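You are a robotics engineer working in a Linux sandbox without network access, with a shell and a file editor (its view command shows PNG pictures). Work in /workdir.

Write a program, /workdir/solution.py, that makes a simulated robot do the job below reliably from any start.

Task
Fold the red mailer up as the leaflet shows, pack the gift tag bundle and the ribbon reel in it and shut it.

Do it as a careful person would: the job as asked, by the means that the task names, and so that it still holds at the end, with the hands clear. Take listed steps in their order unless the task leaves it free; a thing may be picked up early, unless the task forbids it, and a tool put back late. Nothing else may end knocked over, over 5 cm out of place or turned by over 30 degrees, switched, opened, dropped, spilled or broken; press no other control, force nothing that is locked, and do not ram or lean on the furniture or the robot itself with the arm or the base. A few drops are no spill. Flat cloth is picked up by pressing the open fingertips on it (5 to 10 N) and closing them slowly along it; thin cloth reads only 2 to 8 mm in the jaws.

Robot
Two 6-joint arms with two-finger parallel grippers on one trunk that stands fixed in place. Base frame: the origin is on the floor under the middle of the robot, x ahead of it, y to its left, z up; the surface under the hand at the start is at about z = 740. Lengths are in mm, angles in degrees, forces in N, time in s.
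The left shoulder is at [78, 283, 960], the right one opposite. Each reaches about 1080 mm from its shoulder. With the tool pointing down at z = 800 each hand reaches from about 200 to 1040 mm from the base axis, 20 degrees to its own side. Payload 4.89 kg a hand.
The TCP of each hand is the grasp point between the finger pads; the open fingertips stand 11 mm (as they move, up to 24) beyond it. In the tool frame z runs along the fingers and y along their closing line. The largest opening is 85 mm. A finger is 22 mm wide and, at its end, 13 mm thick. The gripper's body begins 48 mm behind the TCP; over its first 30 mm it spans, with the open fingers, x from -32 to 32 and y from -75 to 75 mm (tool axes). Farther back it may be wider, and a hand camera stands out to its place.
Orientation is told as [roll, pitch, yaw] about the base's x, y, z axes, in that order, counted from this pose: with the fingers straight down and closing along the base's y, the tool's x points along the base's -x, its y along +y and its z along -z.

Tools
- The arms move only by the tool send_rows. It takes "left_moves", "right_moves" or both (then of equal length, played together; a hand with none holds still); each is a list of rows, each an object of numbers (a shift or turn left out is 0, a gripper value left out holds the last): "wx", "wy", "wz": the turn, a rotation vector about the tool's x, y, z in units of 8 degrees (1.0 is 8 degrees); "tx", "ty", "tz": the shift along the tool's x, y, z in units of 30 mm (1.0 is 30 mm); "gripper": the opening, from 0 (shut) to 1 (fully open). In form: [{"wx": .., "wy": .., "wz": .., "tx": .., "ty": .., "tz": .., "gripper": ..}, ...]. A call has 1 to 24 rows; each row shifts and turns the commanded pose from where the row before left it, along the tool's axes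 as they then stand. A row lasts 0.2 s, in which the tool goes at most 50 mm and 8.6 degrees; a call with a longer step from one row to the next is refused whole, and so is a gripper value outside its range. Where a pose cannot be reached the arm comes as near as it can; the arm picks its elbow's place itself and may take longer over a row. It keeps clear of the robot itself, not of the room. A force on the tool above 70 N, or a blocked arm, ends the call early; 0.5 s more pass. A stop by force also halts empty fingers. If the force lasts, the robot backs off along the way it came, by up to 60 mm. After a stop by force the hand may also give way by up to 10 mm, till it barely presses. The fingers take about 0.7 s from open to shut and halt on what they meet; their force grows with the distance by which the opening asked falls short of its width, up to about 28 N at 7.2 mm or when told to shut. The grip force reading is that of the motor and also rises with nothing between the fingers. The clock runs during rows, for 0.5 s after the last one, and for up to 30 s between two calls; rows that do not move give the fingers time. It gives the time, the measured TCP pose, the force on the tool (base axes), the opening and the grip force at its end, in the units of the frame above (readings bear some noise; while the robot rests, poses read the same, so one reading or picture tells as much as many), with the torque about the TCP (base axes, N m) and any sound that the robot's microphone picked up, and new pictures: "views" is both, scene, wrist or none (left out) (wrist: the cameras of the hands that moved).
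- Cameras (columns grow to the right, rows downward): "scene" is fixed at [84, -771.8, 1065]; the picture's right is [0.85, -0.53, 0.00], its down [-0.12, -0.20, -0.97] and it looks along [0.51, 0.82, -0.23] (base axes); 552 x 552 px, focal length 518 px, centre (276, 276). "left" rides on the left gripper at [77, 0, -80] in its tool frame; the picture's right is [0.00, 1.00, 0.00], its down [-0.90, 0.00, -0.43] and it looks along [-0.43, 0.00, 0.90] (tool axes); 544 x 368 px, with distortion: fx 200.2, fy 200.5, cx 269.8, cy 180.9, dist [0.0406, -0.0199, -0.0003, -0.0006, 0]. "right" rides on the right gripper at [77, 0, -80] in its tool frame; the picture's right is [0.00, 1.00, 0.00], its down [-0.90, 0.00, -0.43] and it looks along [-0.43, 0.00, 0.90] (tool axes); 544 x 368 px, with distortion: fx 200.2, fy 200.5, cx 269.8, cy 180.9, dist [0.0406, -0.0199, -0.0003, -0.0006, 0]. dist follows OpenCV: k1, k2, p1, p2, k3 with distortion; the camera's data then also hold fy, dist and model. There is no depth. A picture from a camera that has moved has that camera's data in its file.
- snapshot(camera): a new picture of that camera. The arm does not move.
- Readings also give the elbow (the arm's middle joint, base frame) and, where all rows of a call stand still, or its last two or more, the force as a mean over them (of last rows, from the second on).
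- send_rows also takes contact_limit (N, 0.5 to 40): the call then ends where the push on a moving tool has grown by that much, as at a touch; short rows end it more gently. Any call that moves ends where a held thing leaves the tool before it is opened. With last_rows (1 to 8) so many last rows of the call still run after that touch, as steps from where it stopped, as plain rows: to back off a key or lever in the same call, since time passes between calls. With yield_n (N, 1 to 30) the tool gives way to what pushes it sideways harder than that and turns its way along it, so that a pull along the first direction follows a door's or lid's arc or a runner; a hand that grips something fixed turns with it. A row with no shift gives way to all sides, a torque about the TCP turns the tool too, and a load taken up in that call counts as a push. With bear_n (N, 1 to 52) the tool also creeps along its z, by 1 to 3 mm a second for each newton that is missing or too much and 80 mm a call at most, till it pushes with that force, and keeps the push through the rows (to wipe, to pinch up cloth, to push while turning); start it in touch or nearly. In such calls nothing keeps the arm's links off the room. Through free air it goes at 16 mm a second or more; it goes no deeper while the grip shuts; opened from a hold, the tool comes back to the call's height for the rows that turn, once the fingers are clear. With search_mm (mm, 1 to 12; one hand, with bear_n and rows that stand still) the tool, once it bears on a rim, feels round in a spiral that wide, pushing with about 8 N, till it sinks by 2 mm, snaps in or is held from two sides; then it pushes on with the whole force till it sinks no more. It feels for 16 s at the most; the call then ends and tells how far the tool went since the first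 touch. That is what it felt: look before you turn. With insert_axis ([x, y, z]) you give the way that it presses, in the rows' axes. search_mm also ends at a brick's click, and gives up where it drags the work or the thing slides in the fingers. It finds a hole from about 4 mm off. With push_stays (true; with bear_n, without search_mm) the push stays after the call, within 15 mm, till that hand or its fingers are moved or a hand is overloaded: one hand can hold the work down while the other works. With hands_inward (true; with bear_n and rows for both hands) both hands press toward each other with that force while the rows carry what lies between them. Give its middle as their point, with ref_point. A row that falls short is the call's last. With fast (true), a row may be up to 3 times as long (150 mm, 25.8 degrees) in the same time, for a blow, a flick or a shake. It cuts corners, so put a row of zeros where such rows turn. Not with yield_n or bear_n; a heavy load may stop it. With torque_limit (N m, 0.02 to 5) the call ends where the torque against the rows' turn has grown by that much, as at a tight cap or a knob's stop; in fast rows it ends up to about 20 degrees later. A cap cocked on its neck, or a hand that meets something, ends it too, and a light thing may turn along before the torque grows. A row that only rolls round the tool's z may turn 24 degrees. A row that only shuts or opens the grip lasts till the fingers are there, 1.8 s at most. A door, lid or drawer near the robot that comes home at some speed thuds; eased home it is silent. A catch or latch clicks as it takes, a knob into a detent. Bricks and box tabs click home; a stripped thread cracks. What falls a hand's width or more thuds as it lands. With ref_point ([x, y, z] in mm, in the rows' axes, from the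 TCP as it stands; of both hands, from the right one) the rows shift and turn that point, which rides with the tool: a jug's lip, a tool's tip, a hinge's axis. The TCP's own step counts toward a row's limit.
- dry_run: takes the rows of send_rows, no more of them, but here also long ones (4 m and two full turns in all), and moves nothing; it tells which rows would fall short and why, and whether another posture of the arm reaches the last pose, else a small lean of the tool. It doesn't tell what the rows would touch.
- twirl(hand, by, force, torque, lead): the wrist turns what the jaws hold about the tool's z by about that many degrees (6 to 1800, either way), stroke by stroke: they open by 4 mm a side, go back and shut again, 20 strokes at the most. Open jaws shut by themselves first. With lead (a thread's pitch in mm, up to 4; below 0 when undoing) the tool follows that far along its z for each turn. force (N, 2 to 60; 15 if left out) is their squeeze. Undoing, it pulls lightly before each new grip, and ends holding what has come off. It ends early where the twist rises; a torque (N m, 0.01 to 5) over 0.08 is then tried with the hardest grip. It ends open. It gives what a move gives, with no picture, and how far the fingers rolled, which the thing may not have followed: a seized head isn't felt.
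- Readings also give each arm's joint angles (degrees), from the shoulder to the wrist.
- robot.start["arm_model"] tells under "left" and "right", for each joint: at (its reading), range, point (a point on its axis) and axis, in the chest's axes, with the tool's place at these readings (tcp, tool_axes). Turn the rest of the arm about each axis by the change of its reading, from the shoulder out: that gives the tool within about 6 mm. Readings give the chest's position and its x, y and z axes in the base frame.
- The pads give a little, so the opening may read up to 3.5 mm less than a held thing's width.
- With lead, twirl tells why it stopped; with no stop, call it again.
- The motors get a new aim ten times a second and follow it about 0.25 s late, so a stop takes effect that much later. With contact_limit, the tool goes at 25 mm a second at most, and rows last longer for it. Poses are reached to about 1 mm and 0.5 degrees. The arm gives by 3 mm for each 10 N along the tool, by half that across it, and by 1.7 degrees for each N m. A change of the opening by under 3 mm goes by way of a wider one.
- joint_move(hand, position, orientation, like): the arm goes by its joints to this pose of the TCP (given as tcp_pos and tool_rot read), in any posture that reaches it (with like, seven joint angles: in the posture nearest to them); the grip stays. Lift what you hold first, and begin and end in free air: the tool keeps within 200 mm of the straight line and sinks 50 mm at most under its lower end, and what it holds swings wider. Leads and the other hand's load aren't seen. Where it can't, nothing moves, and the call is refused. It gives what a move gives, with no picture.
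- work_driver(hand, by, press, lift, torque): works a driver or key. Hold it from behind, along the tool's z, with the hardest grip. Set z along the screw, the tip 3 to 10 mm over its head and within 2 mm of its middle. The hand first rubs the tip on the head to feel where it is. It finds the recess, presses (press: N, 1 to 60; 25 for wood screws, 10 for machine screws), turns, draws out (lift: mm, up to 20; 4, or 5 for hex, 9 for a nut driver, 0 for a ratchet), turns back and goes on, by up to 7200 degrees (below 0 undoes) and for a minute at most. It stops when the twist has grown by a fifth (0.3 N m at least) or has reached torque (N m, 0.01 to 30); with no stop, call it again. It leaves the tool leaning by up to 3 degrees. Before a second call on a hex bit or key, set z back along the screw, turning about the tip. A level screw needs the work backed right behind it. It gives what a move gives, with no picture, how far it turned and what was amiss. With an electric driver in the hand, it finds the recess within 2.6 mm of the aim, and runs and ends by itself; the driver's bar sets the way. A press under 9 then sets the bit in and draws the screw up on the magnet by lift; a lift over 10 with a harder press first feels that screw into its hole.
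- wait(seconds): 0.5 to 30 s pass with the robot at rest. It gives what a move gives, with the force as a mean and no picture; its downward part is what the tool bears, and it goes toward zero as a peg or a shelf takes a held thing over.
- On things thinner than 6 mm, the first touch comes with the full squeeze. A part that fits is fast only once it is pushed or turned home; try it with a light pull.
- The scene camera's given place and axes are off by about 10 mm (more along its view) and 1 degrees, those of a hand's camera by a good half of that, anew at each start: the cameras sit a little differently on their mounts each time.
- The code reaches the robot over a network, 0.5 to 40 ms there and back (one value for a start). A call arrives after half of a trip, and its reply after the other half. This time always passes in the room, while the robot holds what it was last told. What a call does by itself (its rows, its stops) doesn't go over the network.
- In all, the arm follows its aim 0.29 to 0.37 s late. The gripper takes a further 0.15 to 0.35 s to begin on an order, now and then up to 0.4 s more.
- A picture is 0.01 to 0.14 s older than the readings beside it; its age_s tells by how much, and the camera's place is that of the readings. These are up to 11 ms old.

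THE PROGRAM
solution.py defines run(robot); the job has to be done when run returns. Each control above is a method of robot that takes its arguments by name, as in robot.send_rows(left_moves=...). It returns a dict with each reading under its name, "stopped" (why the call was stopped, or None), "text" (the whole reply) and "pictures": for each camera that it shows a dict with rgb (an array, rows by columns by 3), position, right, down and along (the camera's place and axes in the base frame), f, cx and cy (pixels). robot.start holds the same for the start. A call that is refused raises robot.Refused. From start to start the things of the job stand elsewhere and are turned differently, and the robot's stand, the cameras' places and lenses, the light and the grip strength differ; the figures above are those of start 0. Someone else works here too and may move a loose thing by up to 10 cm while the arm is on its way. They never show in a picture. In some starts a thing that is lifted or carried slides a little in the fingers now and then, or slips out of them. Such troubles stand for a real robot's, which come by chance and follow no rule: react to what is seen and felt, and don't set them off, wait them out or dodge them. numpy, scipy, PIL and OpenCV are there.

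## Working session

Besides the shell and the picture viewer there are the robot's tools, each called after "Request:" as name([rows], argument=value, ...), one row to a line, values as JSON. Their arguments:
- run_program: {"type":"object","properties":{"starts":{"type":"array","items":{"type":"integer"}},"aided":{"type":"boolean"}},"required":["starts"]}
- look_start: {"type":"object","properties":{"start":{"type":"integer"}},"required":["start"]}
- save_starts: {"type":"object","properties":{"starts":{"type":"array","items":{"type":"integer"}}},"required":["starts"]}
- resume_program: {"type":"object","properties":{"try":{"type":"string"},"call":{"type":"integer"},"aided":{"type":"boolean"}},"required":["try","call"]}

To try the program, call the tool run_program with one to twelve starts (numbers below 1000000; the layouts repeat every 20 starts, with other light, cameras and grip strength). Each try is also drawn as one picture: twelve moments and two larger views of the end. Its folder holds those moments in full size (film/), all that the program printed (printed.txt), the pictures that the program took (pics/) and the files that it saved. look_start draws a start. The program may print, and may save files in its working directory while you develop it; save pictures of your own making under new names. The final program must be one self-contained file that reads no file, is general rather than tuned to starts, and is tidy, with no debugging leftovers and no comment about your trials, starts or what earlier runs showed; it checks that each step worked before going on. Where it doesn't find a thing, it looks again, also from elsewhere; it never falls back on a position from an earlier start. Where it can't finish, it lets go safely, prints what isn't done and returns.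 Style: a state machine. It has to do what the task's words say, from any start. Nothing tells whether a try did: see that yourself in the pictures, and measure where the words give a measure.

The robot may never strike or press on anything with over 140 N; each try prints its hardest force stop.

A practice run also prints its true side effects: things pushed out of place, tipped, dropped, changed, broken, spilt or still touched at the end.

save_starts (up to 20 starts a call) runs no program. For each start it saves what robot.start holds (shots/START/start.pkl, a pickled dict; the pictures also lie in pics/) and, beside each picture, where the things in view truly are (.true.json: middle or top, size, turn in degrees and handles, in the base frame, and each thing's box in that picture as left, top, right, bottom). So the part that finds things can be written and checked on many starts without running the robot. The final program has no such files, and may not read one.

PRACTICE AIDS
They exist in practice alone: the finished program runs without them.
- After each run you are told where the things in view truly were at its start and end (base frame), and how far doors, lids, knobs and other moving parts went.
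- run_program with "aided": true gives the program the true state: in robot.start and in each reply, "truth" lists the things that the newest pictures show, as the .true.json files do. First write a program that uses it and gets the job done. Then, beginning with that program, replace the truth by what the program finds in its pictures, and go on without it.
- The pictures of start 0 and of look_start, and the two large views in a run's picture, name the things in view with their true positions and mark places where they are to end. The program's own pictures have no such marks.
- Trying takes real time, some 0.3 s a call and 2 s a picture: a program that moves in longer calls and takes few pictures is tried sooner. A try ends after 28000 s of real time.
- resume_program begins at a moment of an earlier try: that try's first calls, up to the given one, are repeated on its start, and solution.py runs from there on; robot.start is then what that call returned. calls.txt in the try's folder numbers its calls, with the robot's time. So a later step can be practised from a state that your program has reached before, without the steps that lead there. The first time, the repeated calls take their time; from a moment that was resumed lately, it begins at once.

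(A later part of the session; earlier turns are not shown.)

Request:
run_program(starts=[120,121,122,123,124,125,126,127,128,129,130,131])

```text
start 120: the program ran to its end; ended at 948 s after 393 calls; force stops 0; side effects: none; picture: runs/065_start120/film.png
truly, at the start (base frame, mm): red mailer middle [680.0, 227.0, 742.0], turned -99.0 degrees; gift tag bundle middle [520.0, 401.0, 748.0], turned 109.0 degrees; red mailer inside top [684.0, 227.0, 743.0], turned -99.0 degrees; ribbon reel middle [642.0, -355.0, 749.0], turned 62.0 degrees; red mailer left front ear middle [618.0, 338.0, 742.0], turned to -0.0 degrees (shut 90.0, open 0.0); red mailer right inner wall middle [654.0, 59.0, 742.0], turned to -0.0 degrees (shut 90.0, open 0.0); red mailer front wall middle [602.0, 239.0, 741.0], turned to 0.0 degrees (shut 90.0, open 0.0); red mailer right wall top middle [659.0, 89.0, 742.0], turned to -0.0 degrees (shut 90.0, open 0.0); red mailer left outer wall middle [697.0, 335.0, 742.0], turned to -0.0 degrees (shut 90.0, open 0.0); red mailer left wall top middle [701.0, 366.0, 742.0], turned to -0.0 degrees (shut 90.0, open 0.0); red mailer left inner wall middle [706.0, 396.0, 742.0], turned to -0.0 degrees (shut 90.0, open 0.0); red mailer right outer wall middle [663.0, 119.0, 742.0], turned to -0.0 degrees (shut 90.0, open 0.0); red mailer right back ear middle [742.0, 116.0, 742.0], turned to -0.0 degrees (shut 90.0, open 0.0); red mailer right front ear middle [588.0, 140.0, 741.0], turned to 0.1 degrees (shut 90.0, open 0.0); red mailer right lid wing middle [823.0, 111.0, 743.0], turned to -0.0 degrees (shut 90.0, open 0.0); red mailer left back ear middle [772.0, 315.0, 743.0], turned to 0.0 degrees (shut 90.0, open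 0.0)
truly, at the end (base frame, mm): red mailer right wall top middle [572.0, -82.0, 798.0], turned to 86.0 degrees (shut 90.0, open 0.0); red mailer left wall top middle [580.0, 76.0, 798.0], turned to 85.9 degrees (shut 90.0, open 0.0); red mailer right lid wing middle [572.0, -73.0, 775.0], turned to 95.2 degrees (shut 90.0, open 0.0); red mailer right outer wall middle [572.0, -84.0, 770.0], turned to 89.5 degrees (shut 90.0, open 0.0); red mailer right inner wall middle [573.0, -79.0, 771.0], turned to 93.2 degrees (shut 90.0, open 0.0); red mailer right front ear middle [542.0, -80.0, 769.0], turned to 89.4 degrees (shut 90.0, open 0.0); red mailer lid middle [576.0, -3.0, 796.0], turned to 91.0 degrees (shut 90.0, open 0.0); red mailer left lid wing middle [579.0, 68.0, 775.0], turned to 94.0 degrees (shut 90.0, open 0.0); red mailer left outer wall middle [580.0, 78.0, 770.0], turned to 89.5 degrees (shut 90.0, open 0.0); red mailer left inner wall middle [580.0, 73.0, 771.0], turned to 93.3 degrees (shut 90.0, open 0.0); red mailer left front ear middle [549.0, 77.0, 769.0], turned to 89.4 degrees (shut 90.0, open 0.0); red mailer back wall middle [626.0, -5.0, 770.0], turned to 91.3 degrees (shut 90.0, open 0.0); red mailer tuck flap middle [527.0, -1.0, 768.0], turned to 88.5 degrees (shut 90.0, open 0.0); red mailer front wall middle [523.0, -1.0, 769.0], turned to 85.9 degrees (shut 90.0, open 0.0); mailer leaflet middle [987.0, 41.0, 873.0], turned -100.0 degrees
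truly, parts that move: red mailer left front ear turns from 90 (shut) to 0 (open) degrees: -0 at the start, -12.5 to 156.2 on the way, 89.4 at the end; red mailer right inner wall turns from 90 (shut) to 0 (open) degrees: -0 at the start, -0 to 156 on the way, 93.2 at the end; red mailer front wall turns from 90 (shut) to 0 (open) degrees: 0 at the start, 0 to 144.8 on the way, 85.9 at the end; red mailer right wall top turns from 90 (shut) to 0 (open) degrees: -0 at the start, -0 to 88.3 on the way, 86 at the end; red mailer left outer wall turns from 90 (shut) to 0 (open) degrees: -0 at the start, -0.7 to 90.5 on the way, 89.5 at the end; red mailer left wall top turns from 90 (shut) to 0 (open) degrees: -0 at the start, -1.1 to 87.7 on the way, 85.9 at the end; red mailer left inner wall turns from 90 (shut) to 0 (open) degrees: -0 at the start, -0.1 to 155.8 on the way, 93.3 at the end; red mailer right outer wall turns from 90 (shut) to 0 (open) degrees: -0 at the start, -0 to 90.4 on the way, 89.5 at the end
The mailer is packed and shut.

start 121: the program ran to its end; ended at 893 s after 394 calls; force stops 0; side effects: none; picture: runs/065_start121/film.png
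truly, at the start (base frame, mm): red mailer middle [554.0, -49.0, 741.0], turned -155.0 degrees; gift tag bundle middle [646.0, 222.0, 748.0], turned -140.0 degrees; red mailer inside top [556.0, -52.0, 742.0], turned -155.0 degrees; ribbon reel middle [445.0, -247.0, 749.0], turned -36.0 degrees; red mailer right lid wing middle [536.0, -232.0, 741.0], turned to 0.0 degrees (shut 90.0, open 0.0); red mailer lid middle [621.0, -192.0, 741.0], turned to -0.0 degrees (shut 90.0, open 0.0); red mailer right back ear middle [496.0, -161.0, 741.0], turned to 0.0 degrees (shut 90.0, open 0.0); red mailer back wall middle [588.0, -121.0, 741.0], turned to -0.0 degrees (shut 90.0, open 0.0); red mailer tuck flap middle [652.0, -260.0, 741.0], turned to -0.0 degrees (shut 90.0, open 0.0); red mailer right outer wall middle [455.0, -94.0, 741.0], turned to -0.0 degrees (shut 90.0, open 0.0); red mailer left lid wing middle [706.0, -154.0, 741.0], turned to 0.0 degrees (shut 90.0, open 0.0); red mailer right wall top middle [427.0, -107.0, 741.0], turned to -0.0 degrees (shut 90.0, open 0.0); red mailer left back ear middle [678.0, -77.0, 741.0], turned to 0.0 degrees (shut 90.0, open 0.0); red mailer right inner wall middle [400.0, -120.0, 741.0], turned to -0.0 degrees (shut 90.0, open 0.0); red mailer left front ear middle [613.0, 64.0, 741.0], turned to -0.0 degrees (shut 90.0, open 0.0); red mailer front wall middle [521.0, 23.0, 741.0], turned to 0.0 degrees (shut 90.0, open 0.0)
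truly, at the end (base frame, mm): red mailer right wall top middle [447.0, -76.0, 798.0], turned to 85.2 degrees (shut 90.0, open 0.0); red mailer left wall top middle [449.0, 82.0, 798.0], turned to 86.5 degrees (shut 90.0, open 0.0); red mailer right lid wing middle [447.0, -67.0, 775.0], turned to 97.1 degrees (shut 90.0, open 0.0); red mailer right outer wall middle [447.0, -78.0, 770.0], turned to 89.5 degrees (shut 90.0, open 0.0); red mailer right inner wall middle [447.0, -73.0, 771.0], turned to 94.0 degrees (shut 90.0, open 0.0); red mailer lid middle [448.0, 3.0, 796.0], turned to 91.0 degrees (shut 90.0, open 0.0); red mailer left lid wing middle [449.0, 75.0, 775.0], turned to 93.2 degrees (shut 90.0, open 0.0); red mailer left outer wall middle [449.0, 84.0, 770.0], turned to 89.5 degrees (shut 90.0, open 0.0); red mailer left inner wall middle [449.0, 79.0, 771.0], turned to 92.8 degrees (shut 90.0, open 0.0); red mailer left front ear middle [419.0, 82.0, 769.0], turned to 89.8 degrees (shut 90.0, open 0.0); red mailer back wall middle [498.0, 2.0, 770.0], turned to 91.3 degrees (shut 90.0, open 0.0); red mailer tuck flap middle [399.0, 4.0, 768.0], turned to 88.5 degrees (shut 90.0, open 0.0); red mailer front wall middle [395.0, 4.0, 769.0], turned to 85.9 degrees (shut 90.0, open 0.0); mailer leaflet middle [868.0, 30.0, 873.0], turned -75.0 degrees
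truly, parts that move: red mailer right lid wing turns from 90 (shut) to 0 (open) degrees: 0 at the start, 0 to 164.9 on the way, 97.1 at the end; red mailer lid turns from 90 (shut) to 0 (open) degrees: -0 at the start, -31.7 to 91 on the way, 91 at the end; red mailer right back ear turns from 90 (shut) to 0 (open) degrees: 0 at the start, -19.2 to 149.2 on the way, 89.5 at the end; red mailer back wall turns from 90 (shut) to 0 (open) degrees: -0 at the start, -0.1 to 107.8 on the way, 91.3 at the end; red mailer tuck flap turns from 90 (shut) to 0 (open) degrees: -0 at the start, -0 to 100.8 on the way, 88.5 at the end; red mailer right outer wall turns from 90 (shut) to 0 (open) degrees: -0 at the start, -0.3 to 90.7 on the way, 89.5 at the end; red mailer left lid wing turns from 90 (shut) to 0 (open) degrees: 0 at the start, 0 to 158.9 on the way, 93.2 at the end; red mailer right wall top turns from 90 (shut) to 0 (open) degrees: -0 at the start, -0 to 87.7 on the way, 85.2 at the end
The mailer is packed and shut.

start 122: the program ran to its end; ended at 861 s after 362 calls; force stops 0; side effects: none; picture: runs/065_start122/film.png
truly, at the start (base frame, mm): red mailer middle [540.0, -125.0, 741.0], turned -148.0 degrees; gift tag bundle middle [591.0, 203.0, 748.0], turned 147.0 degrees; red mailer inside top [542.0, -129.0, 742.0], turned -148.0 degrees; ribbon reel middle [465.0, -333.0, 749.0], turned 82.0 degrees; red mailer left front ear middle [584.0, -6.0, 741.0], turned to -0.0 degrees (shut 90.0, open 0.0); red mailer left inner wall middle [685.0, -35.0, 741.0], turned to -0.0 degrees (shut 90.0, open 0.0); red mailer left wall top middle [659.0, -51.0, 741.0], turned to -0.0 degrees (shut 90.0, open 0.0); red mailer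 left outer wall middle [633.0, -67.0, 741.0], turned to -0.0 degrees (shut 90.0, open 0.0); red mailer right lid wing middle [545.0, -310.0, 741.0], turned to 0.0 degrees (shut 90.0, open 0.0); red mailer front wall middle [498.0, -58.0, 741.0], turned to 0.0 degrees (shut 90.0, open 0.0); red mailer tuck flap middle [663.0, -323.0, 741.0], turned to -0.0 degrees (shut 90.0, open 0.0); red mailer lid middle [624.0, -259.0, 741.0], turned to -0.0 degrees (shut 90.0, open 0.0); red mailer right back ear middle [496.0, -245.0, 741.0], turned to 0.0 degrees (shut 90.0, open 0.0); village card middle [610.0, -690.0, 796.0], turned -90.0 degrees; snow card middle [658.0, -690.0, 796.0], turned -90.0 degrees; red mailer left back ear middle [667.0, -138.0, 741.0], turned to 0.0 degrees (shut 90.0, open 0.0)
truly, at the end (base frame, mm): red mailer right wall top middle [523.0, -82.0, 798.0], turned to 86.9 degrees (shut 90.0, open 0.0); red mailer left wall top middle [527.0, 76.0, 798.0], turned to 86.8 degrees (shut 90.0, open 0.0); red mailer right lid wing middle [523.0, -73.0, 775.0], turned to 95.4 degrees (shut 90.0, open 0.0); red mailer right outer wall middle [523.0, -84.0, 770.0], turned to 89.5 degrees (shut 90.0, open 0.0); red mailer right inner wall middle [523.0, -79.0, 770.0], turned to 92.4 degrees (shut 90.0, open 0.0); red mailer lid middle [525.0, -3.0, 796.0], turned to 91.3 degrees (shut 90.0, open 0.0); red mailer left lid wing middle [526.0, 68.0, 775.0], turned to 95.1 degrees (shut 90.0, open 0.0); red mailer left outer wall middle [527.0, 78.0, 770.0], turned to 89.5 degrees (shut 90.0, open 0.0); red mailer left inner wall middle [526.0, 73.0, 771.0], turned to 92.4 degrees (shut 90.0, open 0.0); red mailer left front ear middle [496.0, 76.0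, 769.0], turned to 89.8 degrees (shut 90.0, open 0.0); red mailer back wall middle [575.0, -4.0, 770.0], turned to 91.0 degrees (shut 90.0, open 0.0); red mailer tuck flap middle [476.0, -2.0, 768.0], turned to 88.1 degrees (shut 90.0, open 0.0); red mailer front wall middle [472.0, -2.0, 769.0], turned to 85.6 degrees (shut 90.0, open 0.0); mailer leaflet middle [944.0, -68.0, 873.0], turned -80.0 degrees
truly, parts that move: red mailer left front ear turns from 90 (shut) to 0 (open) degrees: -0 at the start, -16.6 to 156.1 on the way, 89.8 at the end; red mailer left inner wall turns from 90 (shut) to 0 (open) degrees: -0 at the start, -0 to 155.9 on the way, 92.4 at the end; red mailer left wall top turns from 90 (shut) to 0 (open) degrees: -0 at the start, -1.1 to 88.5 on the way, 86.8 at the end; red mailer left outer wall turns from 90 (shut) to 0 (open) degrees: -0 at the start, -0.1 to 90.4 on the way, 89.5 at the end; red mailer right lid wing turns from 90 (shut) to 0 (open) degrees: 0 at the start, 0 to 162 on the way, 95.4 at the end; red mailer front wall turns from 90 (shut) to 0 (open) degrees: 0 at the start, 0 to 145.2 on the way, 85.6 at the end; red mailer tuck flap turns from 90 (shut) to 0 (open) degrees: -0 at the start, -0 to 100.7 on the way, 88.1 at the end; red mailer lid turns from 90 (shut) to 0 (open) degrees: -0 at the start, -31.8 to 91.4 on the way, 91.3 at the end
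The mailer is packed and shut.

start 123: the program ran to its end; ended at 832 s after 359 calls; force stops 0; side effects: none; picture: runs/065_start123/film.png
truly, at the start (base frame, mm): red mailer middle [682.0, -59.0, 741.0], turned -132.0 degrees; gift tag bundle middle [642.0, 183.0, 748.0], turned -122.0 degrees; red mailer inside top [685.0, -61.0, 742.0], turned -132.0 degrees; ribbon reel middle [649.0, -303.0, 749.0], turned -177.0 degrees; red mailer right inner wall middle [568.0, -185.0, 741.0], turned to -0.0 degrees (shut 90.0, open 0.0); red mailer right wall top middle [588.0, -163.0, 741.0], turned to -0.0 degrees (shut 90.0, open 0.0); red mailer right outer wall middle [609.0, -140.0, 741.0], turned to -0.0 degrees (shut 90.0, open 0.0); red mailer right back ear middle [673.0, -186.0, 741.0], turned to 0.0 degrees (shut 90.0, open 0.0); red mailer right lid wing middle [738.0, -235.0, 741.0], turned to 0.0 degrees (shut 90.0, open 0.0); red mailer left front ear middle [692.0, 68.0, 741.0], turned to -0.0 degrees (shut 90.0, open 0.0); red mailer right front ear middle [557.0, -81.0, 741.0], turned to -0.0 degrees (shut 90.0, open 0.0); red mailer left inner wall middle [797.0, 68.0, 741.0], turned to -0.0 degrees (shut 90.0, open 0.0); red mailer left wall top middle [776.0, 45.0, 741.0], turned to -0.0 degrees (shut 90.0, open 0.0); red mailer left outer wall middle [756.0, 23.0, 741.0], turned to -0.0 degrees (shut 90.0, open 0.0); red mailer back wall middle [741.0, -112.0, 741.0], turned to -0.0 degrees (shut 90.0, open 0.0); red mailer front wall middle [624.0, -6.0, 741.0], turned to 0.0 degrees (shut 90.0, open 0.0)
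truly, at the end (base frame, mm): red mailer right wall top middle [580.0, -80.0, 798.0], turned to 86.6 degrees (shut 90.0, open 0.0); red mailer left wall top middle [585.0, 77.0, 798.0], turned to 89.0 degrees (shut 90.0, open 0.0); red mailer right lid wing middle [580.0, -73.0, 775.0], turned to 92.4 degrees (shut 90.0, open 0.0); red mailer right outer wall middle [580.0, -83.0, 770.0], turned to 89.5 degrees (shut 90.0, open 0.0); red mailer right inner wall middle [580.0, -77.0, 771.0], turned to 92.7 degrees (shut 90.0, open 0.0); red mailer lid middle [583.0, -2.0, 796.0], turned to 91.0 degrees (shut 90.0, open 0.0); red mailer left lid wing middle [585.0, 69.0, 775.0], turned to 95.2 degrees (shut 90.0, open 0.0); red mailer left outer wall middle [586.0, 79.0, 770.0], turned to 89.5 degrees (shut 90.0, open 0.0); red mailer left inner wall middle [585.0, 74.0, 770.0], turned to 90.2 degrees (shut 90.0, open 0.0); red mailer left front ear middle [555.0, 78.0, 769.0], turned to 89.6 degrees (shut 90.0, open 0.0); red mailer tuck flap middle [533.0, 0.0, 769.0], turned to 88.5 degrees (shut 90.0, open 0.0); red mailer back wall middle [633.0, -3.0, 770.0], turned to 91.3 degrees (shut 90.0, open 0.0); red mailer front wall middle [530.0, 0.0, 769.0], turned to 85.8 degrees (shut 90.0, open 0.0); mailer leaflet middle [1030.0, -47.0, 873.0], turned -90.0 degrees
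truly, parts that move: red mailer right inner wall turns from 90 (shut) to 0 (open) degrees: -0 at the start, -0 to 155.9 on the way, 92.7 at the end; red mailer right wall top turns from 90 (shut) to 0 (open) degrees: -0 at the start, -0 to 88.8 on the way, 86.6 at the end; red mailer right outer wall turns from 90 (shut) to 0 (open) degrees: -0 at the start, -0 to 90.4 on the way, 89.5 at the end; red mailer right back ear turns from 90 (shut) to 0 (open) degrees: 0 at the start, -17.5 to 152 on the way, 89.5 at the end; red mailer right lid wing turns from 90 (shut) to 0 (open) degrees: 0 at the start, 0 to 157.2 on the way, 92.4 at the end; red mailer left front ear turns from 90 (shut) to 0 (open) degrees: -0 at the start, -13.8 to 156.6 on the way, 89.6 at the end; red mailer right front ear turns from 90 (shut) to 0 (open) degrees: -0 at the start, -13.8 to 155.9 on the way, 89.4 at the end; red mailer left inner wall turns from 90 (shut) to 0 (open) degrees: -0 at the start, -0.1 to 155.8 on the way, 90.2 at the end
The mailer is packed and shut.

start 124: the program ran to its end; ended at 806 s after 342 calls; force stops 0; side effects: none; picture: runs/065_start124/film.png
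truly, at the start (base frame, mm): red mailer middle [585.0, 80.0, 741.0], turned -175.0 degrees; gift tag bundle middle [512.0, 331.0, 748.0], turned 113.0 degrees; red mailer inside top [585.0, 76.0, 742.0], turned -175.0 degrees; ribbon reel middle [665.0, -334.0, 749.0], turned -73.0 degrees; red mailer tuck flap middle [606.0, -152.0, 741.0], turned to -0.0 degrees (shut 90.0, open 0.0); red mailer right lid wing middle [506.0, -86.0, 741.0], turned to 0.0 degrees (shut 90.0, open 0.0); red mailer lid middle [599.0, -77.0, 741.0], turned to -0.0 degrees (shut 90.0, open 0.0); red mailer right back ear middle [491.0, -6.0, 741.0], turned to 0.0 degrees (shut 90.0, open 0.0); red mailer back wall middle [592.0, 1.0, 741.0], turned to -0.0 degrees (shut 90.0, open 0.0); red mailer left lid wing middle [692.0, -70.0, 741.0], turned to 0.0 degrees (shut 90.0, open 0.0); red mailer left back ear middle [692.0, 12.0, 741.0], turned to 0.0 degrees (shut 90.0, open 0.0); red mailer right outer wall middle [476.0, 71.0, 741.0], turned to -0.0 degrees (shut 90.0, open 0.0); red mailer left front ear middle [678.0, 167.0, 741.0], turned to -0.0 degrees (shut 90.0, open 0.0); red mailer right wall top middle [445.0, 68.0, 741.0], turned to -0.0 degrees (shut 90.0, open 0.0); red mailer right inner wall middle [415.0, 65.0, 741.0], turned to -0.0 degrees (shut 90.0, open 0.0); red mailer front wall middle [578.0, 159.0, 741.0], turned to 0.0 degrees (shut 90.0, open 0.0)
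truly, at the end (base frame, mm): red mailer right wall top middle [529.0, -77.0, 798.0], turned to 86.9 degrees (shut 90.0, open 0.0); red mailer left wall top middle [530.0, 80.0, 798.0], turned to 86.3 degrees (shut 90.0, open 0.0); red mailer right lid wing middle [529.0, -70.0, 775.0], turned to 93.6 degrees (shut 90.0, open 0.0); red mailer right outer wall middle [529.0, -80.0, 770.0], turned to 89.5 degrees (shut 90.0, open 0.0); red mailer right inner wall middle [529.0, -75.0, 770.0], turned to 92.3 degrees (shut 90.0, open 0.0); red mailer lid middle [530.0, 1.0, 796.0], turned to 91.0 degrees (shut 90.0, open 0.0); red mailer left lid wing middle [530.0, 71.0, 775.0], turned to 96.5 degrees (shut 90.0, open 0.0); red mailer left outer wall middle [530.0, 82.0, 770.0], turned to 89.5 degrees (shut 90.0, open 0.0); red mailer left inner wall middle [530.0, 77.0, 771.0], turned to 93.0 degrees (shut 90.0, open 0.0); red mailer left front ear middle [500.0, 80.0, 769.0], turned to 89.4 degrees (shut 90.0, open 0.0); red mailer back wall middle [580.0, 1.0, 770.0], turned to 91.3 degrees (shut 90.0, open 0.0); red mailer tuck flap middle [480.0, 2.0, 769.0], turned to 88.5 degrees (shut 90.0, open 0.0); red mailer front wall middle [477.0, 2.0, 769.0], turned to 86.0 degrees (shut 90.0, open 0.0); mailer leaflet middle [963.0, 84.0, 873.0], turned -86.0 degrees
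truly, parts that move: red mailer tuck flap turns from 90 (shut) to 0 (open) degrees: -0 at the start, -0 to 100.2 on the way, 88.5 at the end; red mailer right lid wing turns from 90 (shut) to 0 (open) degrees: 0 at the start, 0 to 162.3 on the way, 93.6 at the end; red mailer lid turns from 90 (shut) to 0 (open) degrees: -0 at the start, -31.4 to 91 on the way, 91 at the end; red mailer right back ear turns from 90 (shut) to 0 (open) degrees: 0 at the start, -14.6 to 154.4 on the way, 89.5 at the end; red mailer back wall turns from 90 (shut) to 0 (open) degrees: -0 at the start, -0.1 to 105.9 on the way, 91.3 at the end; red mailer left lid wing turns from 90 (shut) to 0 (open) degrees: 0 at the start, 0 to 164.1 on the way, 96.5 at the end; red mailer left back ear turns from 90 (shut) to 0 (open) degrees: 0 at the start, -14.6 to 150.5 on the way, 89.5 at the end; red mailer right outer wall turns from 90 (shut) to 0 (open) degrees: -0 at the start, -0.2 to 90.4 on the way, 89.5 at the end
The mailer is packed and shut.

start 125: the program ran to its end; ended at 858 s after 373 calls; force stops 0; side effects: none; picture: runs/065_start125/film.png
truly, at the start (base frame, mm): red mailer middle [516.0, -97.0, 741.0], turned -88.0 degrees; gift tag bundle middle [454.0, 215.0, 748.0], turned -24.0 degrees; red mailer inside top [520.0, -96.0, 742.0], turned -88.0 degrees; ribbon reel middle [391.0, -356.0, 749.0], turned 78.0 degrees; red mailer left inner wall middle [509.0, 74.0, 741.0], turned to 0.3 degrees (shut 90.0, open 0.0); red mailer left wall top middle [510.0, 44.0, 741.0], turned to 0.2 degrees (shut 90.0, open 0.0); red mailer left outer wall middle [511.0, 13.0, 742.0], turned to -0.7 degrees (shut 90.0, open 0.0); red mailer left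 back ear middle [589.0, 7.0, 742.0], turned to -0.0 degrees (shut 90.0, open 0.0); red mailer right inner wall middle [522.0, -267.0, 741.0], turned to 0.0 degrees (shut 90.0, open 0.0); red mailer right wall top middle [521.0, -237.0, 741.0], turned to 0.0 degrees (shut 90.0, open 0.0); red mailer left lid wing middle [671.0, 3.0, 742.0], turned to -0.0 degrees (shut 90.0, open 0.0); red mailer left front ear middle [434.0, 1.0, 742.0], turned to -0.0 degrees (shut 90.0, open 0.0); red mailer right outer wall middle [520.0, -206.0, 741.0], turned to 0.3 degrees (shut 90.0, open 0.0); red mailer right front ear middle [442.0, -200.0, 741.0], turned to 0.4 degrees (shut 90.0, open 0.0); red mailer back wall middle [595.0, -93.0, 741.0], turned to -0.1 degrees (shut 90.0, open 0.0); red mailer right back ear middle [597.0, -194.0, 741.0], turned to 0.4 degrees (shut 90.0, open 0.0)
truly, at the end (base frame, mm): red mailer right wall top middle [439.0, -71.0, 798.0], turned to 84.8 degrees (shut 90.0, open 0.0); red mailer left wall top middle [440.0, 86.0, 798.0], turned to 85.8 degrees (shut 90.0, open 0.0); red mailer right lid wing middle [439.0, -64.0, 775.0], turned to 93.4 degrees (shut 90.0, open 0.0); red mailer right outer wall middle [439.0, -74.0, 770.0], turned to 89.5 degrees (shut 90.0, open 0.0); red mailer right inner wall middle [439.0, -68.0, 771.0], turned to 94.5 degrees (shut 90.0, open 0.0); red mailer right front ear middle [409.0, -71.0, 769.0], turned to 89.4 degrees (shut 90.0, open 0.0); red mailer lid middle [440.0, 7.0, 796.0], turned to 90.4 degrees (shut 90.0, open 0.0); red mailer left lid wing middle [440.0, 79.0, 775.0], turned to 93.0 degrees (shut 90.0, open 0.0); red mailer left outer wall middle [440.0, 88.0, 770.0], turned to 89.5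 degrees (shut 90.0, open 0.0); red mailer left inner wall middle [440.0, 83.0, 771.0], turned to 93.4 degrees (shut 90.0, open 0.0); red mailer left front ear middle [410.0, 86.0, 769.0], turned to 89.4 degrees (shut 90.0, open 0.0); red mailer tuck flap middle [390.0, 8.0, 770.0], turned to 89.0 degrees (shut 90.0, open 0.0); red mailer back wall middle [490.0, 7.0, 770.0], turned to 91.3 degrees (shut 90.0, open 0.0); red mailer front wall middle [387.0, 8.0, 769.0], turned to 86.0 degrees (shut 90.0, open 0.0); mailer leaflet middle [857.0, -107.0, 873.0], turned -76.0 degrees
truly, parts that move: red mailer left inner wall turns from 90 (shut) to 0 (open) degrees: 0.3 at the start, 0.2 to 155.9 on the way, 93.4 at the end; red mailer left wall top turns from 90 (shut) to 0 (open) degrees: 0.2 at the start, -1.1 to 87.7 on the way, 85.8 at the end; red mailer left outer wall turns from 90 (shut) to 0 (open) degrees: -0.7 at the start, -2.6 to 90.5 on the way, 89.5 at the end; red mailer left back ear turns from 90 (shut) to 0 (open) degrees: -0 at the start, -14.4 to 150.1 on the way, 89.5 at the end; red mailer right inner wall turns from 90 (shut) to 0 (open) degrees: 0 at the start, 0 to 155.9 on the way, 94.5 at the end; red mailer right wall top turns from 90 (shut) to 0 (open) degrees: 0 at the start, 0 to 87.8 on the way, 84.8 at the end; red mailer left lid wing turns from 90 (shut) to 0 (open) degrees: -0 at the start, -0 to 158.2 on the way, 93 at the end; red mailer left front ear turns from 90 (shut) to 0 (open) degrees: -0 at the start, -6.5 to 158.7 on the way, 89.4 at the end
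The mailer is packed and shut.

start 126: the program ran to its end; ended at 842 s after 355 calls; force stops 0; side effects: none; picture: runs/065_start126/film.png
truly, at the start (base frame, mm): red mailer middle [631.0, 94.0, 741.0], turned 0.0 degrees; gift tag bundle middle [537.0, 461.0, 748.0], turned -159.0 degrees; red mailer inside top [631.0, 98.0, 742.0], turned 0.0 degrees; ribbon reel middle [756.0, -186.0, 749.0], turned -9.0 degrees; red mailer tuck flap middle [630.0, 327.0, 741.0], turned to -0.0 degrees (shut 90.0, open 0.0); red mailer left lid wing middle [537.0, 253.0, 741.0], turned to 0.0 degrees (shut 90.0, open 0.0); red mailer lid middle [630.0, 252.0, 741.0], turned to -0.0 degrees (shut 90.0, open 0.0); red mailer left back ear middle [530.0, 171.0, 741.0], turned to 0.0 degrees (shut 90.0, open 0.0); red mailer back wall middle [631.0, 174.0, 741.0], turned to -0.0 degrees (shut 90.0, open 0.0); red mailer right lid wing middle [724.0, 253.0, 741.0], turned to 0.0 degrees (shut 90.0, open 0.0); red mailer left front ear middle [531.0, 16.0, 741.0], turned to -0.0 degrees (shut 90.0, open 0.0); red mailer front wall middle [631.0, 15.0, 741.0], turned to 0.0 degrees (shut 90.0, open 0.0); red mailer right back ear middle [731.0, 172.0, 741.0], turned to 0.0 degrees (shut 90.0, open 0.0); red mailer left outer wall middle [521.0, 94.0, 741.0], turned to -0.0 degrees (shut 90.0, open 0.0); red mailer left wall top middle [491.0, 93.0, 741.0], turned to -0.0 degrees (shut 90.0, open 0.0); red mailer left inner wall middle [461.0, 93.0, 741.0], turned to -0.0 degrees (shut 90.0, open 0.0)
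truly, at the end (base frame, mm): red mailer right wall top middle [582.0, -77.0, 798.0], turned to 86.9 degrees (shut 90.0, open 0.0); red mailer left wall top middle [592.0, 80.0, 798.0], turned to 86.3 degrees (shut 90.0, open 0.0); red mailer right lid wing middle [582.0, -69.0, 775.0], turned to 94.7 degrees (shut 90.0, open 0.0); red mailer right outer wall middle [582.0, -79.0, 770.0], turned to 89.5 degrees (shut 90.0, open 0.0); red mailer right inner wall middle [582.0, -74.0, 770.0], turned to 92.4 degrees (shut 90.0, open 0.0); red mailer right front ear middle [551.0, -75.0, 769.0], turned to 89.4 degrees (shut 90.0, open 0.0); red mailer lid middle [587.0, 2.0, 796.0], turned to 91.0 degrees (shut 90.0, open 0.0); red mailer left lid wing middle [591.0, 72.0, 775.0], turned to 94.6 degrees (shut 90.0, open 0.0); red mailer left outer wall middle [592.0, 83.0, 770.0], turned to 89.5 degrees (shut 90.0, open 0.0); red mailer left inner wall middle [592.0, 78.0, 771.0], turned to 92.9 degrees (shut 90.0, open 0.0); red mailer left front ear middle [561.0, 82.0, 769.0], turned to 89.5 degrees (shut 90.0, open 0.0); red mailer back wall middle [637.0, -2.0, 770.0], turned to 91.3 degrees (shut 90.0, open 0.0); red mailer tuck flap middle [538.0, 5.0, 768.0], turned to 88.5 degrees (shut 90.0, open 0.0); red mailer front wall middle [534.0, 5.0, 769.0], turned to 85.6 degrees (shut 90.0, open 0.0); mailer leaflet middle [1008.0, 18.0, 873.0], turned -88.0 degrees
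truly, parts that move: red mailer tuck flap turns from 90 (shut) to 0 (open) degrees: -0 at the start, -0 to 97.7 on the way, 88.5 at the end; red mailer left lid wing turns from 90 (shut) to 0 (open) degrees: 0 at the start, 0 to 160.8 on the way, 94.6 at the end; red mailer lid turns from 90 (shut) to 0 (open) degrees: -0 at the start, -29.2 to 91 on the way, 91 at the end; red mailer left back ear turns from 90 (shut) to 0 (open) degrees: 0 at the start, -18.7 to 153.5 on the way, 89.5 at the end; red mailer back wall turns from 90 (shut) to 0 (open) degrees: -0 at the start, -0.1 to 108.8 on the way, 91.3 at the end; red mailer right lid wing turns from 90 (shut) to 0 (open) degrees: 0 at the start, 0 to 161 on the way, 94.7 at the end; red mailer left front ear turns from 90 (shut) to 0 (open) degrees: -0 at the start, -13.4 to 154.3 on the way, 89.5 at the end; red mailer front wall turns from 90 (shut) to 0 (open) degrees: 0 at the start, 0 to 145.8 on the way, 85.6 at the end
The mailer is packed and shut.

start 127: the program ran to its end; ended at 939 s after 389 calls; force stops 0; side effects: none; picture: runs/065_start127/film.png
truly, at the start (base frame, mm): red mailer middle [718.0, 35.0, 741.0], turned -174.0 degrees; gift tag bundle middle [708.0, 229.0, 748.0], turned -11.0 degrees; red mailer inside top [718.0, 31.0, 742.0], turned -174.0 degrees; ribbon reel middle [673.0, -323.0, 749.0], turned -169.0 degrees; red mailer tuck flap middle [744.0, -196.0, 741.0], turned to -0.0 degrees (shut 90.0, open 0.0); red mailer right front ear middle [609.0, 101.0, 741.0], turned to -0.0 degrees (shut 90.0, open 0.0); red mailer right lid wing middle [643.0, -133.0, 741.0], turned to 0.0 degrees (shut 90.0, open 0.0); red mailer lid middle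 [736.0, -122.0, 741.0], turned to -0.0 degrees (shut 90.0, open 0.0); red mailer front wall middle [709.0, 114.0, 741.0], turned to 0.0 degrees (shut 90.0, open 0.0); red mailer right wall top middle [578.0, 20.0, 741.0], turned to -0.0 degrees (shut 90.0, open 0.0); red mailer right outer wall middle [609.0, 23.0, 741.0], turned to -0.0 degrees (shut 90.0, open 0.0); red mailer right inner wall middle [549.0, 16.0, 741.0], turned to -0.0 degrees (shut 90.0, open 0.0); red mailer left lid wing middle [829.0, -112.0, 741.0], turned to 0.0 degrees (shut 90.0, open 0.0); mailer leaflet middle [1010.0, -219.0, 873.0], turned -96.0 degrees; red mailer right back ear middle [627.0, -53.0, 741.0], turned to 0.0 degrees (shut 90.0, open 0.0); red mailer back wall middle [727.0, -44.0, 741.0], turned to -0.0 degrees (shut 90.0, open 0.0)
truly, at the end (base frame, mm): red mailer right wall top middle [616.0, -69.0, 798.0], turned to 86.4 degrees (shut 90.0, open 0.0); red mailer left wall top middle [616.0, 89.0, 798.0], turned to 88.7 degrees (shut 90.0, open 0.0); red mailer right lid wing middle [616.0, -61.0, 775.0], turned to 95.0 degrees (shut 90.0, open 0.0); red mailer right outer wall middle [616.0, -71.0, 770.0], turned to 89.5 degrees (shut 90.0, open 0.0); red mailer right inner wall middle [616.0, -66.0, 771.0], turned to 92.8 degrees (shut 90.0, open 0.0); red mailer right front ear middle [585.0, -69.0, 770.0], turned to 89.4 degrees (shut 90.0, open 0.0); red mailer lid middle [616.0, 10.0, 796.0], turned to 91.1 degrees (shut 90.0, open 0.0); red mailer left lid wing middle [616.0, 80.0, 775.0], turned to 95.5 degrees (shut 90.0, open 0.0); red mailer left outer wall middle [616.0, 91.0, 770.0], turned to 89.5 degrees (shut 90.0, open 0.0); red mailer left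 inner wall middle [616.0, 86.0, 770.0], turned to 90.6 degrees (shut 90.0, open 0.0); red mailer tuck flap middle [567.0, 10.0, 769.0], turned to 88.4 degrees (shut 90.0, open 0.0); red mailer left front ear middle [585.0, 88.0, 770.0], turned to 89.8 degrees (shut 90.0, open 0.0); red mailer front wall middle [563.0, 10.0, 769.0], turned to 85.1 degrees (shut 90.0, open 0.0); red mailer back wall middle [667.0, 10.0, 770.0], turned to 91.1 degrees (shut 90.0, open 0.0); mailer leaflet middle [1010.0, -219.0, 873.0], turned -96.0 degrees
truly, parts that move: red mailer tuck flap turns from 90 (shut) to 0 (open) degrees: -0 at the start, -0 to 99.2 on the way, 88.4 at the end; red mailer right front ear turns from 90 (shut) to 0 (open) degrees: -0 at the start, -16.6 to 157.2 on the way, 89.4 at the end; red mailer right lid wing turns from 90 (shut) to 0 (open) degrees: 0 at the start, 0 to 161.5 on the way, 95 at the end; red mailer lid turns from 90 (shut) to 0 (open) degrees: -0 at the start, -29.7 to 95.4 on the way, 91.1 at the end; red mailer front wall turns from 90 (shut) to 0 (open) degrees: 0 at the start, 0 to 146.4 on the way, 85.1 at the end; red mailer right wall top turns from 90 (shut) to 0 (open) degrees: -0 at the start, -0 to 89.1 on the way, 86.4 at the end; red mailer right outer wall turns from 90 (shut) to 0 (open) degrees: -0 at the start, -0.3 to 90.5 on the way, 89.5 at the end; red mailer right inner wall turns from 90 (shut) to 0 (open) degrees: -0 at the start, -0 to 155.9 on the way, 92.8 at the end
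The mailer is packed and shut.

start 128: the program ran to its end; ended at 863 s after 366 calls; force stops 0; side effects: none; picture: runs/065_start128/film.png
truly, at the start (base frame, mm): red mailer middle [459.0, -51.0, 741.0], turned -72.0 degrees; gift tag bundle middle [399.0, 186.0, 748.0], turned -179.0 degrees; red mailer inside top [463.0, -49.0, 742.0], turned -72.0 degrees; ribbon reel middle [448.0, -265.0, 749.0], turned 156.0 degrees; red mailer left lid wing middle [582.0, 87.0, 741.0], turned to 0.0 degrees (shut 90.0, open 0.0); red mailer tuck flap middle [681.0, 20.0, 741.0], turned to -0.0 degrees (shut 90.0, open 0.0); red mailer left back ear middle [503.0, 69.0, 741.0], turned to 0.0 degrees (shut 90.0, open 0.0); red mailer lid middle [610.0, -2.0, 741.0], turned to -0.0 degrees (shut 90.0, open 0.0); red mailer back wall middle [535.0, -26.0, 741.0], turned to -0.0 degrees (shut 90.0, open 0.0); mailer leaflet middle [863.0, -21.0, 873.0], turned -85.0 degrees; red mailer left wall top middle [417.0, 83.0, 741.0], turned to -0.0 degrees (shut 90.0, open 0.0); red mailer left inner wall middle [408.0, 112.0, 741.0], turned to -0.0 degrees (shut 90.0, open 0.0); red mailer left outer wall middle [426.0, 54.0, 741.0], turned to -0.0 degrees (shut 90.0, open 0.0); red mailer right inner wall middle [511.0, -213.0, 741.0], turned to -0.0 degrees (shut 90.0, open 0.0); red mailer right lid wing middle [639.0, -91.0, 741.0], turned to 0.0 degrees (shut 90.0, open 0.0); red mailer right back ear middle [564.0, -123.0, 741.0], turned to 0.0 degrees (shut 90.0, open 0.0)
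truly, at the end (base frame, mm): red mailer right wall top middle [419.0, -79.0, 798.0], turned to 86.6 degrees (shut 90.0, open 0.0); red mailer left wall top middle [422.0, 78.0, 798.0], turned to 86.7 degrees (shut 90.0, open 0.0); red mailer right lid wing middle [419.0, -71.0, 775.0], turned to 94.2 degrees (shut 90.0, open 0.0); red mailer right outer wall middle [419.0, -81.0, 770.0], turned to 89.5 degrees (shut 90.0, open 0.0); red mailer right inner wall middle [419.0, -76.0, 771.0], turned to 92.6 degrees (shut 90.0, open 0.0); red mailer lid middle [421.0, 0.0, 796.0], turned to 91.2 degrees (shut 90.0, open 0.0); red mailer left lid wing middle [421.0, 71.0, 775.0], turned to 94.0 degrees (shut 90.0, open 0.0); red mailer left outer wall middle [422.0, 81.0, 770.0], turned to 89.5 degrees (shut 90.0, open 0.0); red mailer left inner wall middle [422.0, 75.0, 771.0], turned to 92.6 degrees (shut 90.0, open 0.0); red mailer left front ear middle [391.0, 79.0, 769.0], turned to 89.7 degrees (shut 90.0, open 0.0); red mailer back wall middle [471.0, -1.0, 770.0], turned to 91.1 degrees (shut 90.0, open 0.0); red mailer tuck flap middle [371.0, 0.0, 768.0], turned to 88.3 degrees (shut 90.0, open 0.0); red mailer front wall middle [367.0, 0.0, 769.0], turned to 85.8 degrees (shut 90.0, open 0.0); mailer leaflet middle [863.0, -21.0, 873.0], turned -85.0 degrees
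truly, parts that move: red mailer left lid wing turns from 90 (shut) to 0 (open) degrees: 0 at the start, 0 to 159.8 on the way, 94 at the end; red mailer tuck flap turns from 90 (shut) to 0 (open) degrees: -0 at the start, -0 to 100 on the way, 88.3 at the end; red mailer left back ear turns from 90 (shut) to 0 (open) degrees: 0 at the start, -17.1 to 151.9 on the way, 89.5 at the end; red mailer lid turns from 90 (shut) to 0 (open) degrees: -0 at the start, -31 to 91.2 on the way, 91.2 at the end; red mailer back wall turns from 90 (shut) to 0 (open) degrees: -0 at the start, -0 to 107.7 on the way, 91.1 at the end; red mailer left wall top turns from 90 (shut) to 0 (open) degrees: -0 at the start, -1 to 88.4 on the way, 86.7 at the end; red mailer left inner wall turns from 90 (shut) to 0 (open) degrees: -0 at the start, -0 to 156 on the way, 92.6 at the end; red mailer left outer wall turns from 90 (shut) to 0 (open) degrees: -0 at the start, -1 to 90.5 on the way, 89.5 at the end
The mailer is packed and shut.

start 129: the program ran to its end; ended at 853 s after 359 calls; force stops 0; side effects: none; picture: runs/065_start129/film.png
truly, at the start (base frame, mm): red mailer middle [620.0, 6.0, 741.0], turned -116.0 degrees; gift tag bundle middle [777.0, 259.0, 748.0], turned -160.0 degrees; red mailer inside top [623.0, 4.0, 742.0], turned -116.0 degrees; ribbon reel middle [649.0, -264.0, 749.0], turned -115.0 degrees; red mailer right inner wall middle [546.0, -148.0, 741.0], turned to -0.0 degrees (shut 90.0, open 0.0); red mailer right wall top middle [559.0, -121.0, 741.0], turned to -0.0 degrees (shut 90.0, open 0.0); red mailer right back ear middle [646.0, -119.0, 741.0], turned to 0.0 degrees (shut 90.0, open 0.0); red mailer right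 outer wall middle [572.0, -93.0, 741.0], turned to -0.0 degrees (shut 90.0, open 0.0); red mailer right lid wing middle [722.0, -148.0, 741.0], turned to 0.0 degrees (shut 90.0, open 0.0); red mailer right front ear middle [506.0, -51.0, 741.0], turned to -0.0 degrees (shut 90.0, open 0.0); red mailer back wall middle [691.0, -29.0, 741.0], turned to -0.0 degrees (shut 90.0, open 0.0); red mailer lid middle [762.0, -63.0, 741.0], turned to -0.0 degrees (shut 90.0, open 0.0); red mailer front wall middle [548.0, 40.0, 741.0], turned to 0.0 degrees (shut 90.0, open 0.0); red mailer tuck flap middle [830.0, -96.0, 741.0], turned to -0.0 degrees (shut 90.0, open 0.0); red mailer left inner wall middle [694.0, 159.0, 741.0], turned to -0.0 degrees (shut 90.0, open 0.0); red mailer left front ear middle [593.0, 130.0, 741.0], turned to -0.0 degrees (shut 90.0, open 0.0)
truly, at the end (base frame, mm): red mailer right wall top middle [577.0, -76.0, 798.0], turned to 86.0 degrees (shut 90.0, open 0.0); red mailer left wall top middle [589.0, 81.0, 798.0], turned to 86.2 degrees (shut 90.0, open 0.0); red mailer right lid wing middle [577.0, -68.0, 775.0], turned to 93.6 degrees (shut 90.0, open 0.0); red mailer right outer wall middle [577.0, -78.0, 770.0], turned to 89.5 degrees (shut 90.0, open 0.0); red mailer right inner wall middle [577.0, -73.0, 771.0], turned to 93.2 degrees (shut 90.0, open 0.0); red mailer lid middle [583.0, 3.0, 796.0], turned to 91.0 degrees (shut 90.0, open 0.0); red mailer left lid wing middle [588.0, 74.0, 775.0], turned to 93.7 degrees (shut 90.0, open 0.0); red mailer left outer wall middle [589.0, 84.0, 770.0], turned to 89.5 degrees (shut 90.0, open 0.0); red mailer left inner wall middle [588.0, 79.0, 771.0], turned to 93.1 degrees (shut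 90.0, open 0.0); red mailer left front ear middle [558.0, 84.0, 769.0], turned to 89.4 degrees (shut 90.0, open 0.0); red mailer back wall middle [633.0, -1.0, 770.0], turned to 91.3 degrees (shut 90.0, open 0.0); red mailer tuck flap middle [534.0, 6.0, 768.0], turned to 88.5 degrees (shut 90.0, open 0.0); red mailer front wall middle [530.0, 7.0, 769.0], turned to 85.8 degrees (shut 90.0, open 0.0); mailer leaflet middle [992.0, 85.0, 873.0], turned -92.0 degrees
truly, parts that move: red mailer right inner wall turns from 90 (shut) to 0 (open) degrees: -0 at the start, -0 to 156 on the way, 93.2 at the end; red mailer right wall top turns from 90 (shut) to 0 (open) degrees: -0 at the start, -0 to 88.3 on the way, 86 at the end; red mailer right back ear turns from 90 (shut) to 0 (open) degrees: 0 at the start, -16.8 to 154.1 on the way, 89.5 at the end; red mailer right outer wall turns from 90 (shut) to 0 (open) degrees: -0 at the start, -0 to 90.4 on the way, 89.5 at the end; red mailer right lid wing turns from 90 (shut) to 0 (open) degrees: 0 at the start, 0 to 159.1 on the way, 93.6 at the end; red mailer right front ear turns from 90 (shut) to 0 (open) degrees: -0 at the start, -12.3 to 157.9 on the way, 89.4 at the end; red mailer back wall turns from 90 (shut) to 0 (open) degrees: -0 at the start, -0.1 to 106.2 on the way, 91.3 at the end; red mailer lid turns from 90 (shut) to 0 (open) degrees: -0 at the start, -30.6 to 91 on the way, 91 at the end
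The mailer is packed and shut.

start 130: the program ran to its end; ended at 921 s after 396 calls; force stops 1, the hardest at 75 N; side effects: none; picture: runs/065_start130/film.png
truly, at the start (base frame, mm): red mailer middle [511.0, -78.0, 741.0], turned -152.0 degrees; gift tag bundle middle [577.0, 169.0, 748.0], turned -123.0 degrees; red mailer inside top [513.0, -82.0, 742.0], turned -152.0 degrees; ribbon reel middle [383.0, -291.0, 749.0], turned 25.0 degrees; red mailer left front ear middle [563.0, 38.0, 741.0], turned to -0.0 degrees (shut 90.0, open 0.0); red mailer tuck flap middle [622.0, -284.0, 741.0], turned to -0.0 degrees (shut 90.0, open 0.0); red mailer right lid wing middle [505.0, -263.0, 741.0], turned to 0.0 degrees (shut 90.0, open 0.0); red mailer front wall middle [474.0, -9.0, 741.0], turned to 0.0 degrees (shut 90.0, open 0.0); red mailer left outer wall middle [608.0, -26.0, 741.0], turned to -0.0 degrees (shut 90.0, open 0.0); red mailer left wall top middle [635.0, -12.0, 741.0], turned to -0.0 degrees (shut 90.0, open 0.0); red mailer left inner wall middle [661.0, 2.0, 741.0], turned to -0.0 degrees (shut 90.0, open 0.0); red mailer lid middle [586.0, -217.0, 741.0], turned to -0.0 degrees (shut 90.0, open 0.0); red mailer right back ear middle [460.0, -195.0, 741.0], turned to 0.0 degrees (shut 90.0, open 0.0); red mailer left back ear middle [637.0, -99.0, 741.0], turned to 0.0 degrees (shut 90.0, open 0.0); red mailer right front ear middle [386.0, -58.0, 741.0], turned to -0.0 degrees (shut 90.0, open 0.0); red mailer left lid wing middle [669.0, -174.0, 741.0], turned to 0.0 degrees (shut 90.0, open 0.0)
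truly, at the end (base frame, mm): red mailer right wall top middle [408.0, -83.0, 798.0], turned to 85.9 degrees (shut 90.0, open 0.0); red mailer left wall top middle [418.0, 75.0, 798.0], turned to 86.3 degrees (shut 90.0, open 0.0); red mailer right lid wing middle [408.0, -75.0, 775.0], turned to 92.9 degrees (shut 90.0, open 0.0); red mailer right outer wall middle [408.0, -85.0, 770.0], turned to 89.5 degrees (shut 90.0, open 0.0); red mailer right inner wall middle [408.0, -80.0, 771.0], turned to 93.4 degrees (shut 90.0, open 0.0); red mailer right front ear middle [377.0, -80.0, 769.0], turned to 89.4 degrees (shut 90.0, open 0.0); red mailer lid middle [413.0, -4.0, 796.0], turned to 91.0 degrees (shut 90.0, open 0.0); red mailer left lid wing middle [417.0, 67.0, 775.0], turned to 95.0 degrees (shut 90.0, open 0.0); red mailer left outer wall middle [418.0, 77.0, 770.0], turned to 89.5 degrees (shut 90.0, open 0.0); red mailer left inner wall middle [417.0, 72.0, 771.0], turned to 92.9 degrees (shut 90.0, open 0.0); red mailer left front ear middle [387.0, 76.0, 769.0], turned to 89.5 degrees (shut 90.0, open 0.0); red mailer back wall middle [463.0, -7.0, 770.0], turned to 91.3 degrees (shut 90.0, open 0.0); red mailer tuck flap middle [363.0, -1.0, 769.0], turned to 88.5 degrees (shut 90.0, open 0.0); red mailer front wall middle [360.0, -1.0, 769.0], turned to 85.8 degrees (shut 90.0, open 0.0); mailer leaflet middle [863.0, -81.0, 873.0], turned -88.0 degrees
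truly, parts that move: red mailer left front ear turns from 90 (shut) to 0 (open) degrees: -0 at the start, -12.1 to 160.1 on the way, 89.5 at the end; red mailer tuck flap turns from 90 (shut) to 0 (open) degrees: -0 at the start, -0 to 101.6 on the way, 88.5 at the end; red mailer right lid wing turns from 90 (shut) to 0 (open) degrees: 0 at the start, 0 to 158.2 on the way, 92.9 at the end; red mailer front wall turns from 90 (shut) to 0 (open) degrees: 0 at the start, 0 to 146.1 on the way, 85.8 at the end; red mailer left outer wall turns from 90 (shut) to 0 (open) degrees: -0 at the start, -0.7 to 90.5 on the way, 89.5 at the end; red mailer left wall top turns from 90 (shut) to 0 (open) degrees: -0 at the start, -1 to 88.1 on the way, 86.3 at the end; red mailer left inner wall turns from 90 (shut) to 0 (open) degrees: -0 at the start, -0 to 155.9 on the way, 92.9 at the end; red mailer lid turns from 90 (shut) to 0 (open) degrees: -0 at the start, -31 to 91 on the way, 91 at the end
roll_side right: the arm was stopped: stopped in row 4 (right hand): the force on the tool passed its limit at 75 N (the readings are from after the stop); the commanded pose is now the measured one
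The mailer is packed and shut.

start 131: the program ran to its end; ended at 831 s after 358 calls; force stops 0; side effects: none; picture: runs/065_start131/film.png
truly, at the start (base frame, mm): red mailer middle [485.0, -163.0, 741.0], turned -96.0 degrees; gift tag bundle middle [565.0, 97.0, 748.0], turned -63.0 degrees; red mailer inside top [489.0, -164.0, 742.0], turned -96.0 degrees; ribbon reel middle [396.0, -442.0, 749.0], turned 45.0 degrees; red mailer left inner wall middle [502.0, 6.0, 741.0], turned to -0.0 degrees (shut 90.0, open 0.0); red mailer left wall top middle [499.0, -24.0, 741.0], turned to -0.0 degrees (shut 90.0, open 0.0); red mailer left outer wall middle [496.0, -54.0, 741.0], turned to -0.0 degrees (shut 90.0, open 0.0); red mailer left back ear middle [572.0, -71.0, 741.0], turned to 0.0 degrees (shut 90.0, open 0.0); red mailer left lid wing middle [652.0, -86.0, 741.0], turned to 0.0 degrees (shut 90.0, open 0.0); red mailer left front ear middle [417.0, -55.0, 741.0], turned to -0.0 degrees (shut 90.0, open 0.0); red mailer right inner wall middle [468.0, -333.0, 741.0], turned to -0.0 degrees (shut 90.0, open 0.0); red mailer right wall top middle [471.0, -303.0, 741.0], turned to -0.0 degrees (shut 90.0, open 0.0); red mailer right outer wall middle [474.0, -272.0, 741.0], turned to -0.0 degrees (shut 90.0, open 0.0); red mailer back wall middle [564.0, -171.0, 741.0], turned to -0.0 degrees (shut 90.0, open 0.0); red mailer right front ear middle [397.0, -255.0, 741.0], turned to -0.0 degrees (shut 90.0, open 0.0); village card middle [510.0, -740.0, 796.0], turned -90.0 degrees
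truly, at the end (base frame, mm): red mailer right wall top middle [431.0, -81.0, 798.0], turned to 86.7 degrees (shut 90.0, open 0.0); red mailer left wall top middle [438.0, 77.0, 798.0], turned to 86.1 degrees (shut 90.0, open 0.0); red mailer right lid wing middle [431.0, -73.0, 775.0], turned to 93.4 degrees (shut 90.0, open 0.0); red mailer right outer wall middle [431.0, -83.0, 770.0], turned to 89.5 degrees (shut 90.0, open 0.0); red mailer right inner wall middle [432.0, -78.0, 771.0], turned to 92.5 degrees (shut 90.0, open 0.0); red mailer lid middle [434.0, -2.0, 796.0], turned to 91.0 degrees (shut 90.0, open 0.0); red mailer left lid wing middle [437.0, 68.0, 775.0], turned to 97.3 degrees (shut 90.0, open 0.0); red mailer left outer wall middle [438.0, 79.0, 770.0], turned to 89.5 degrees (shut 90.0, open 0.0); red mailer left inner wall middle [438.0, 74.0, 771.0], turned to 93.1 degrees (shut 90.0, open 0.0); red mailer left front ear middle [407.0, 78.0, 769.0], turned to 89.7 degrees (shut 90.0, open 0.0); red mailer back wall middle [485.0, -4.0, 770.0], turned to 91.3 degrees (shut 90.0, open 0.0); red mailer tuck flap middle [385.0, 0.0, 768.0], turned to 88.5 degrees (shut 90.0, open 0.0); red mailer front wall middle [382.0, 0.0, 769.0], turned to 86.0 degrees (shut 90.0, open 0.0); mailer leaflet middle [878.0, -104.0, 873.0], turned -91.0 degrees
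truly, parts that move: red mailer left inner wall turns from 90 (shut) to 0 (open) degrees: -0 at the start, -0 to 155.9 on the way, 93.1 at the end; red mailer left wall top turns from 90 (shut) to 0 (open) degrees: -0 at the start, -1.1 to 87.8 on the way, 86.1 at the end; red mailer left outer wall turns from 90 (shut) to 0 (open) degrees: -0 at the start, -0.1 to 90.5 on the way, 89.5 at the end; red mailer left back ear turns from 90 (shut) to 0 (open) degrees: 0 at the start, -20.3 to 149.9 on the way, 89.5 at the end; red mailer left lid wing turns from 90 (shut) to 0 (open) degrees: 0 at the start, 0 to 165.2 on the way, 97.3 at the end; red mailer left front ear turns from 90 (shut) to 0 (open) degrees: -0 at the start, -9.7 to 155.7 on the way, 89.7 at the end; red mailer right inner wall turns from 90 (shut) to 0 (open) degrees: -0 at the start, -0 to 155.8 on the way, 92.5 at the end; red mailer right wall top turns from 90 (shut) to 0 (open) degrees: -0 at the start, -0.1 to 88.9 on the way, 86.7 at the end
The mailer is packed and shut.
```

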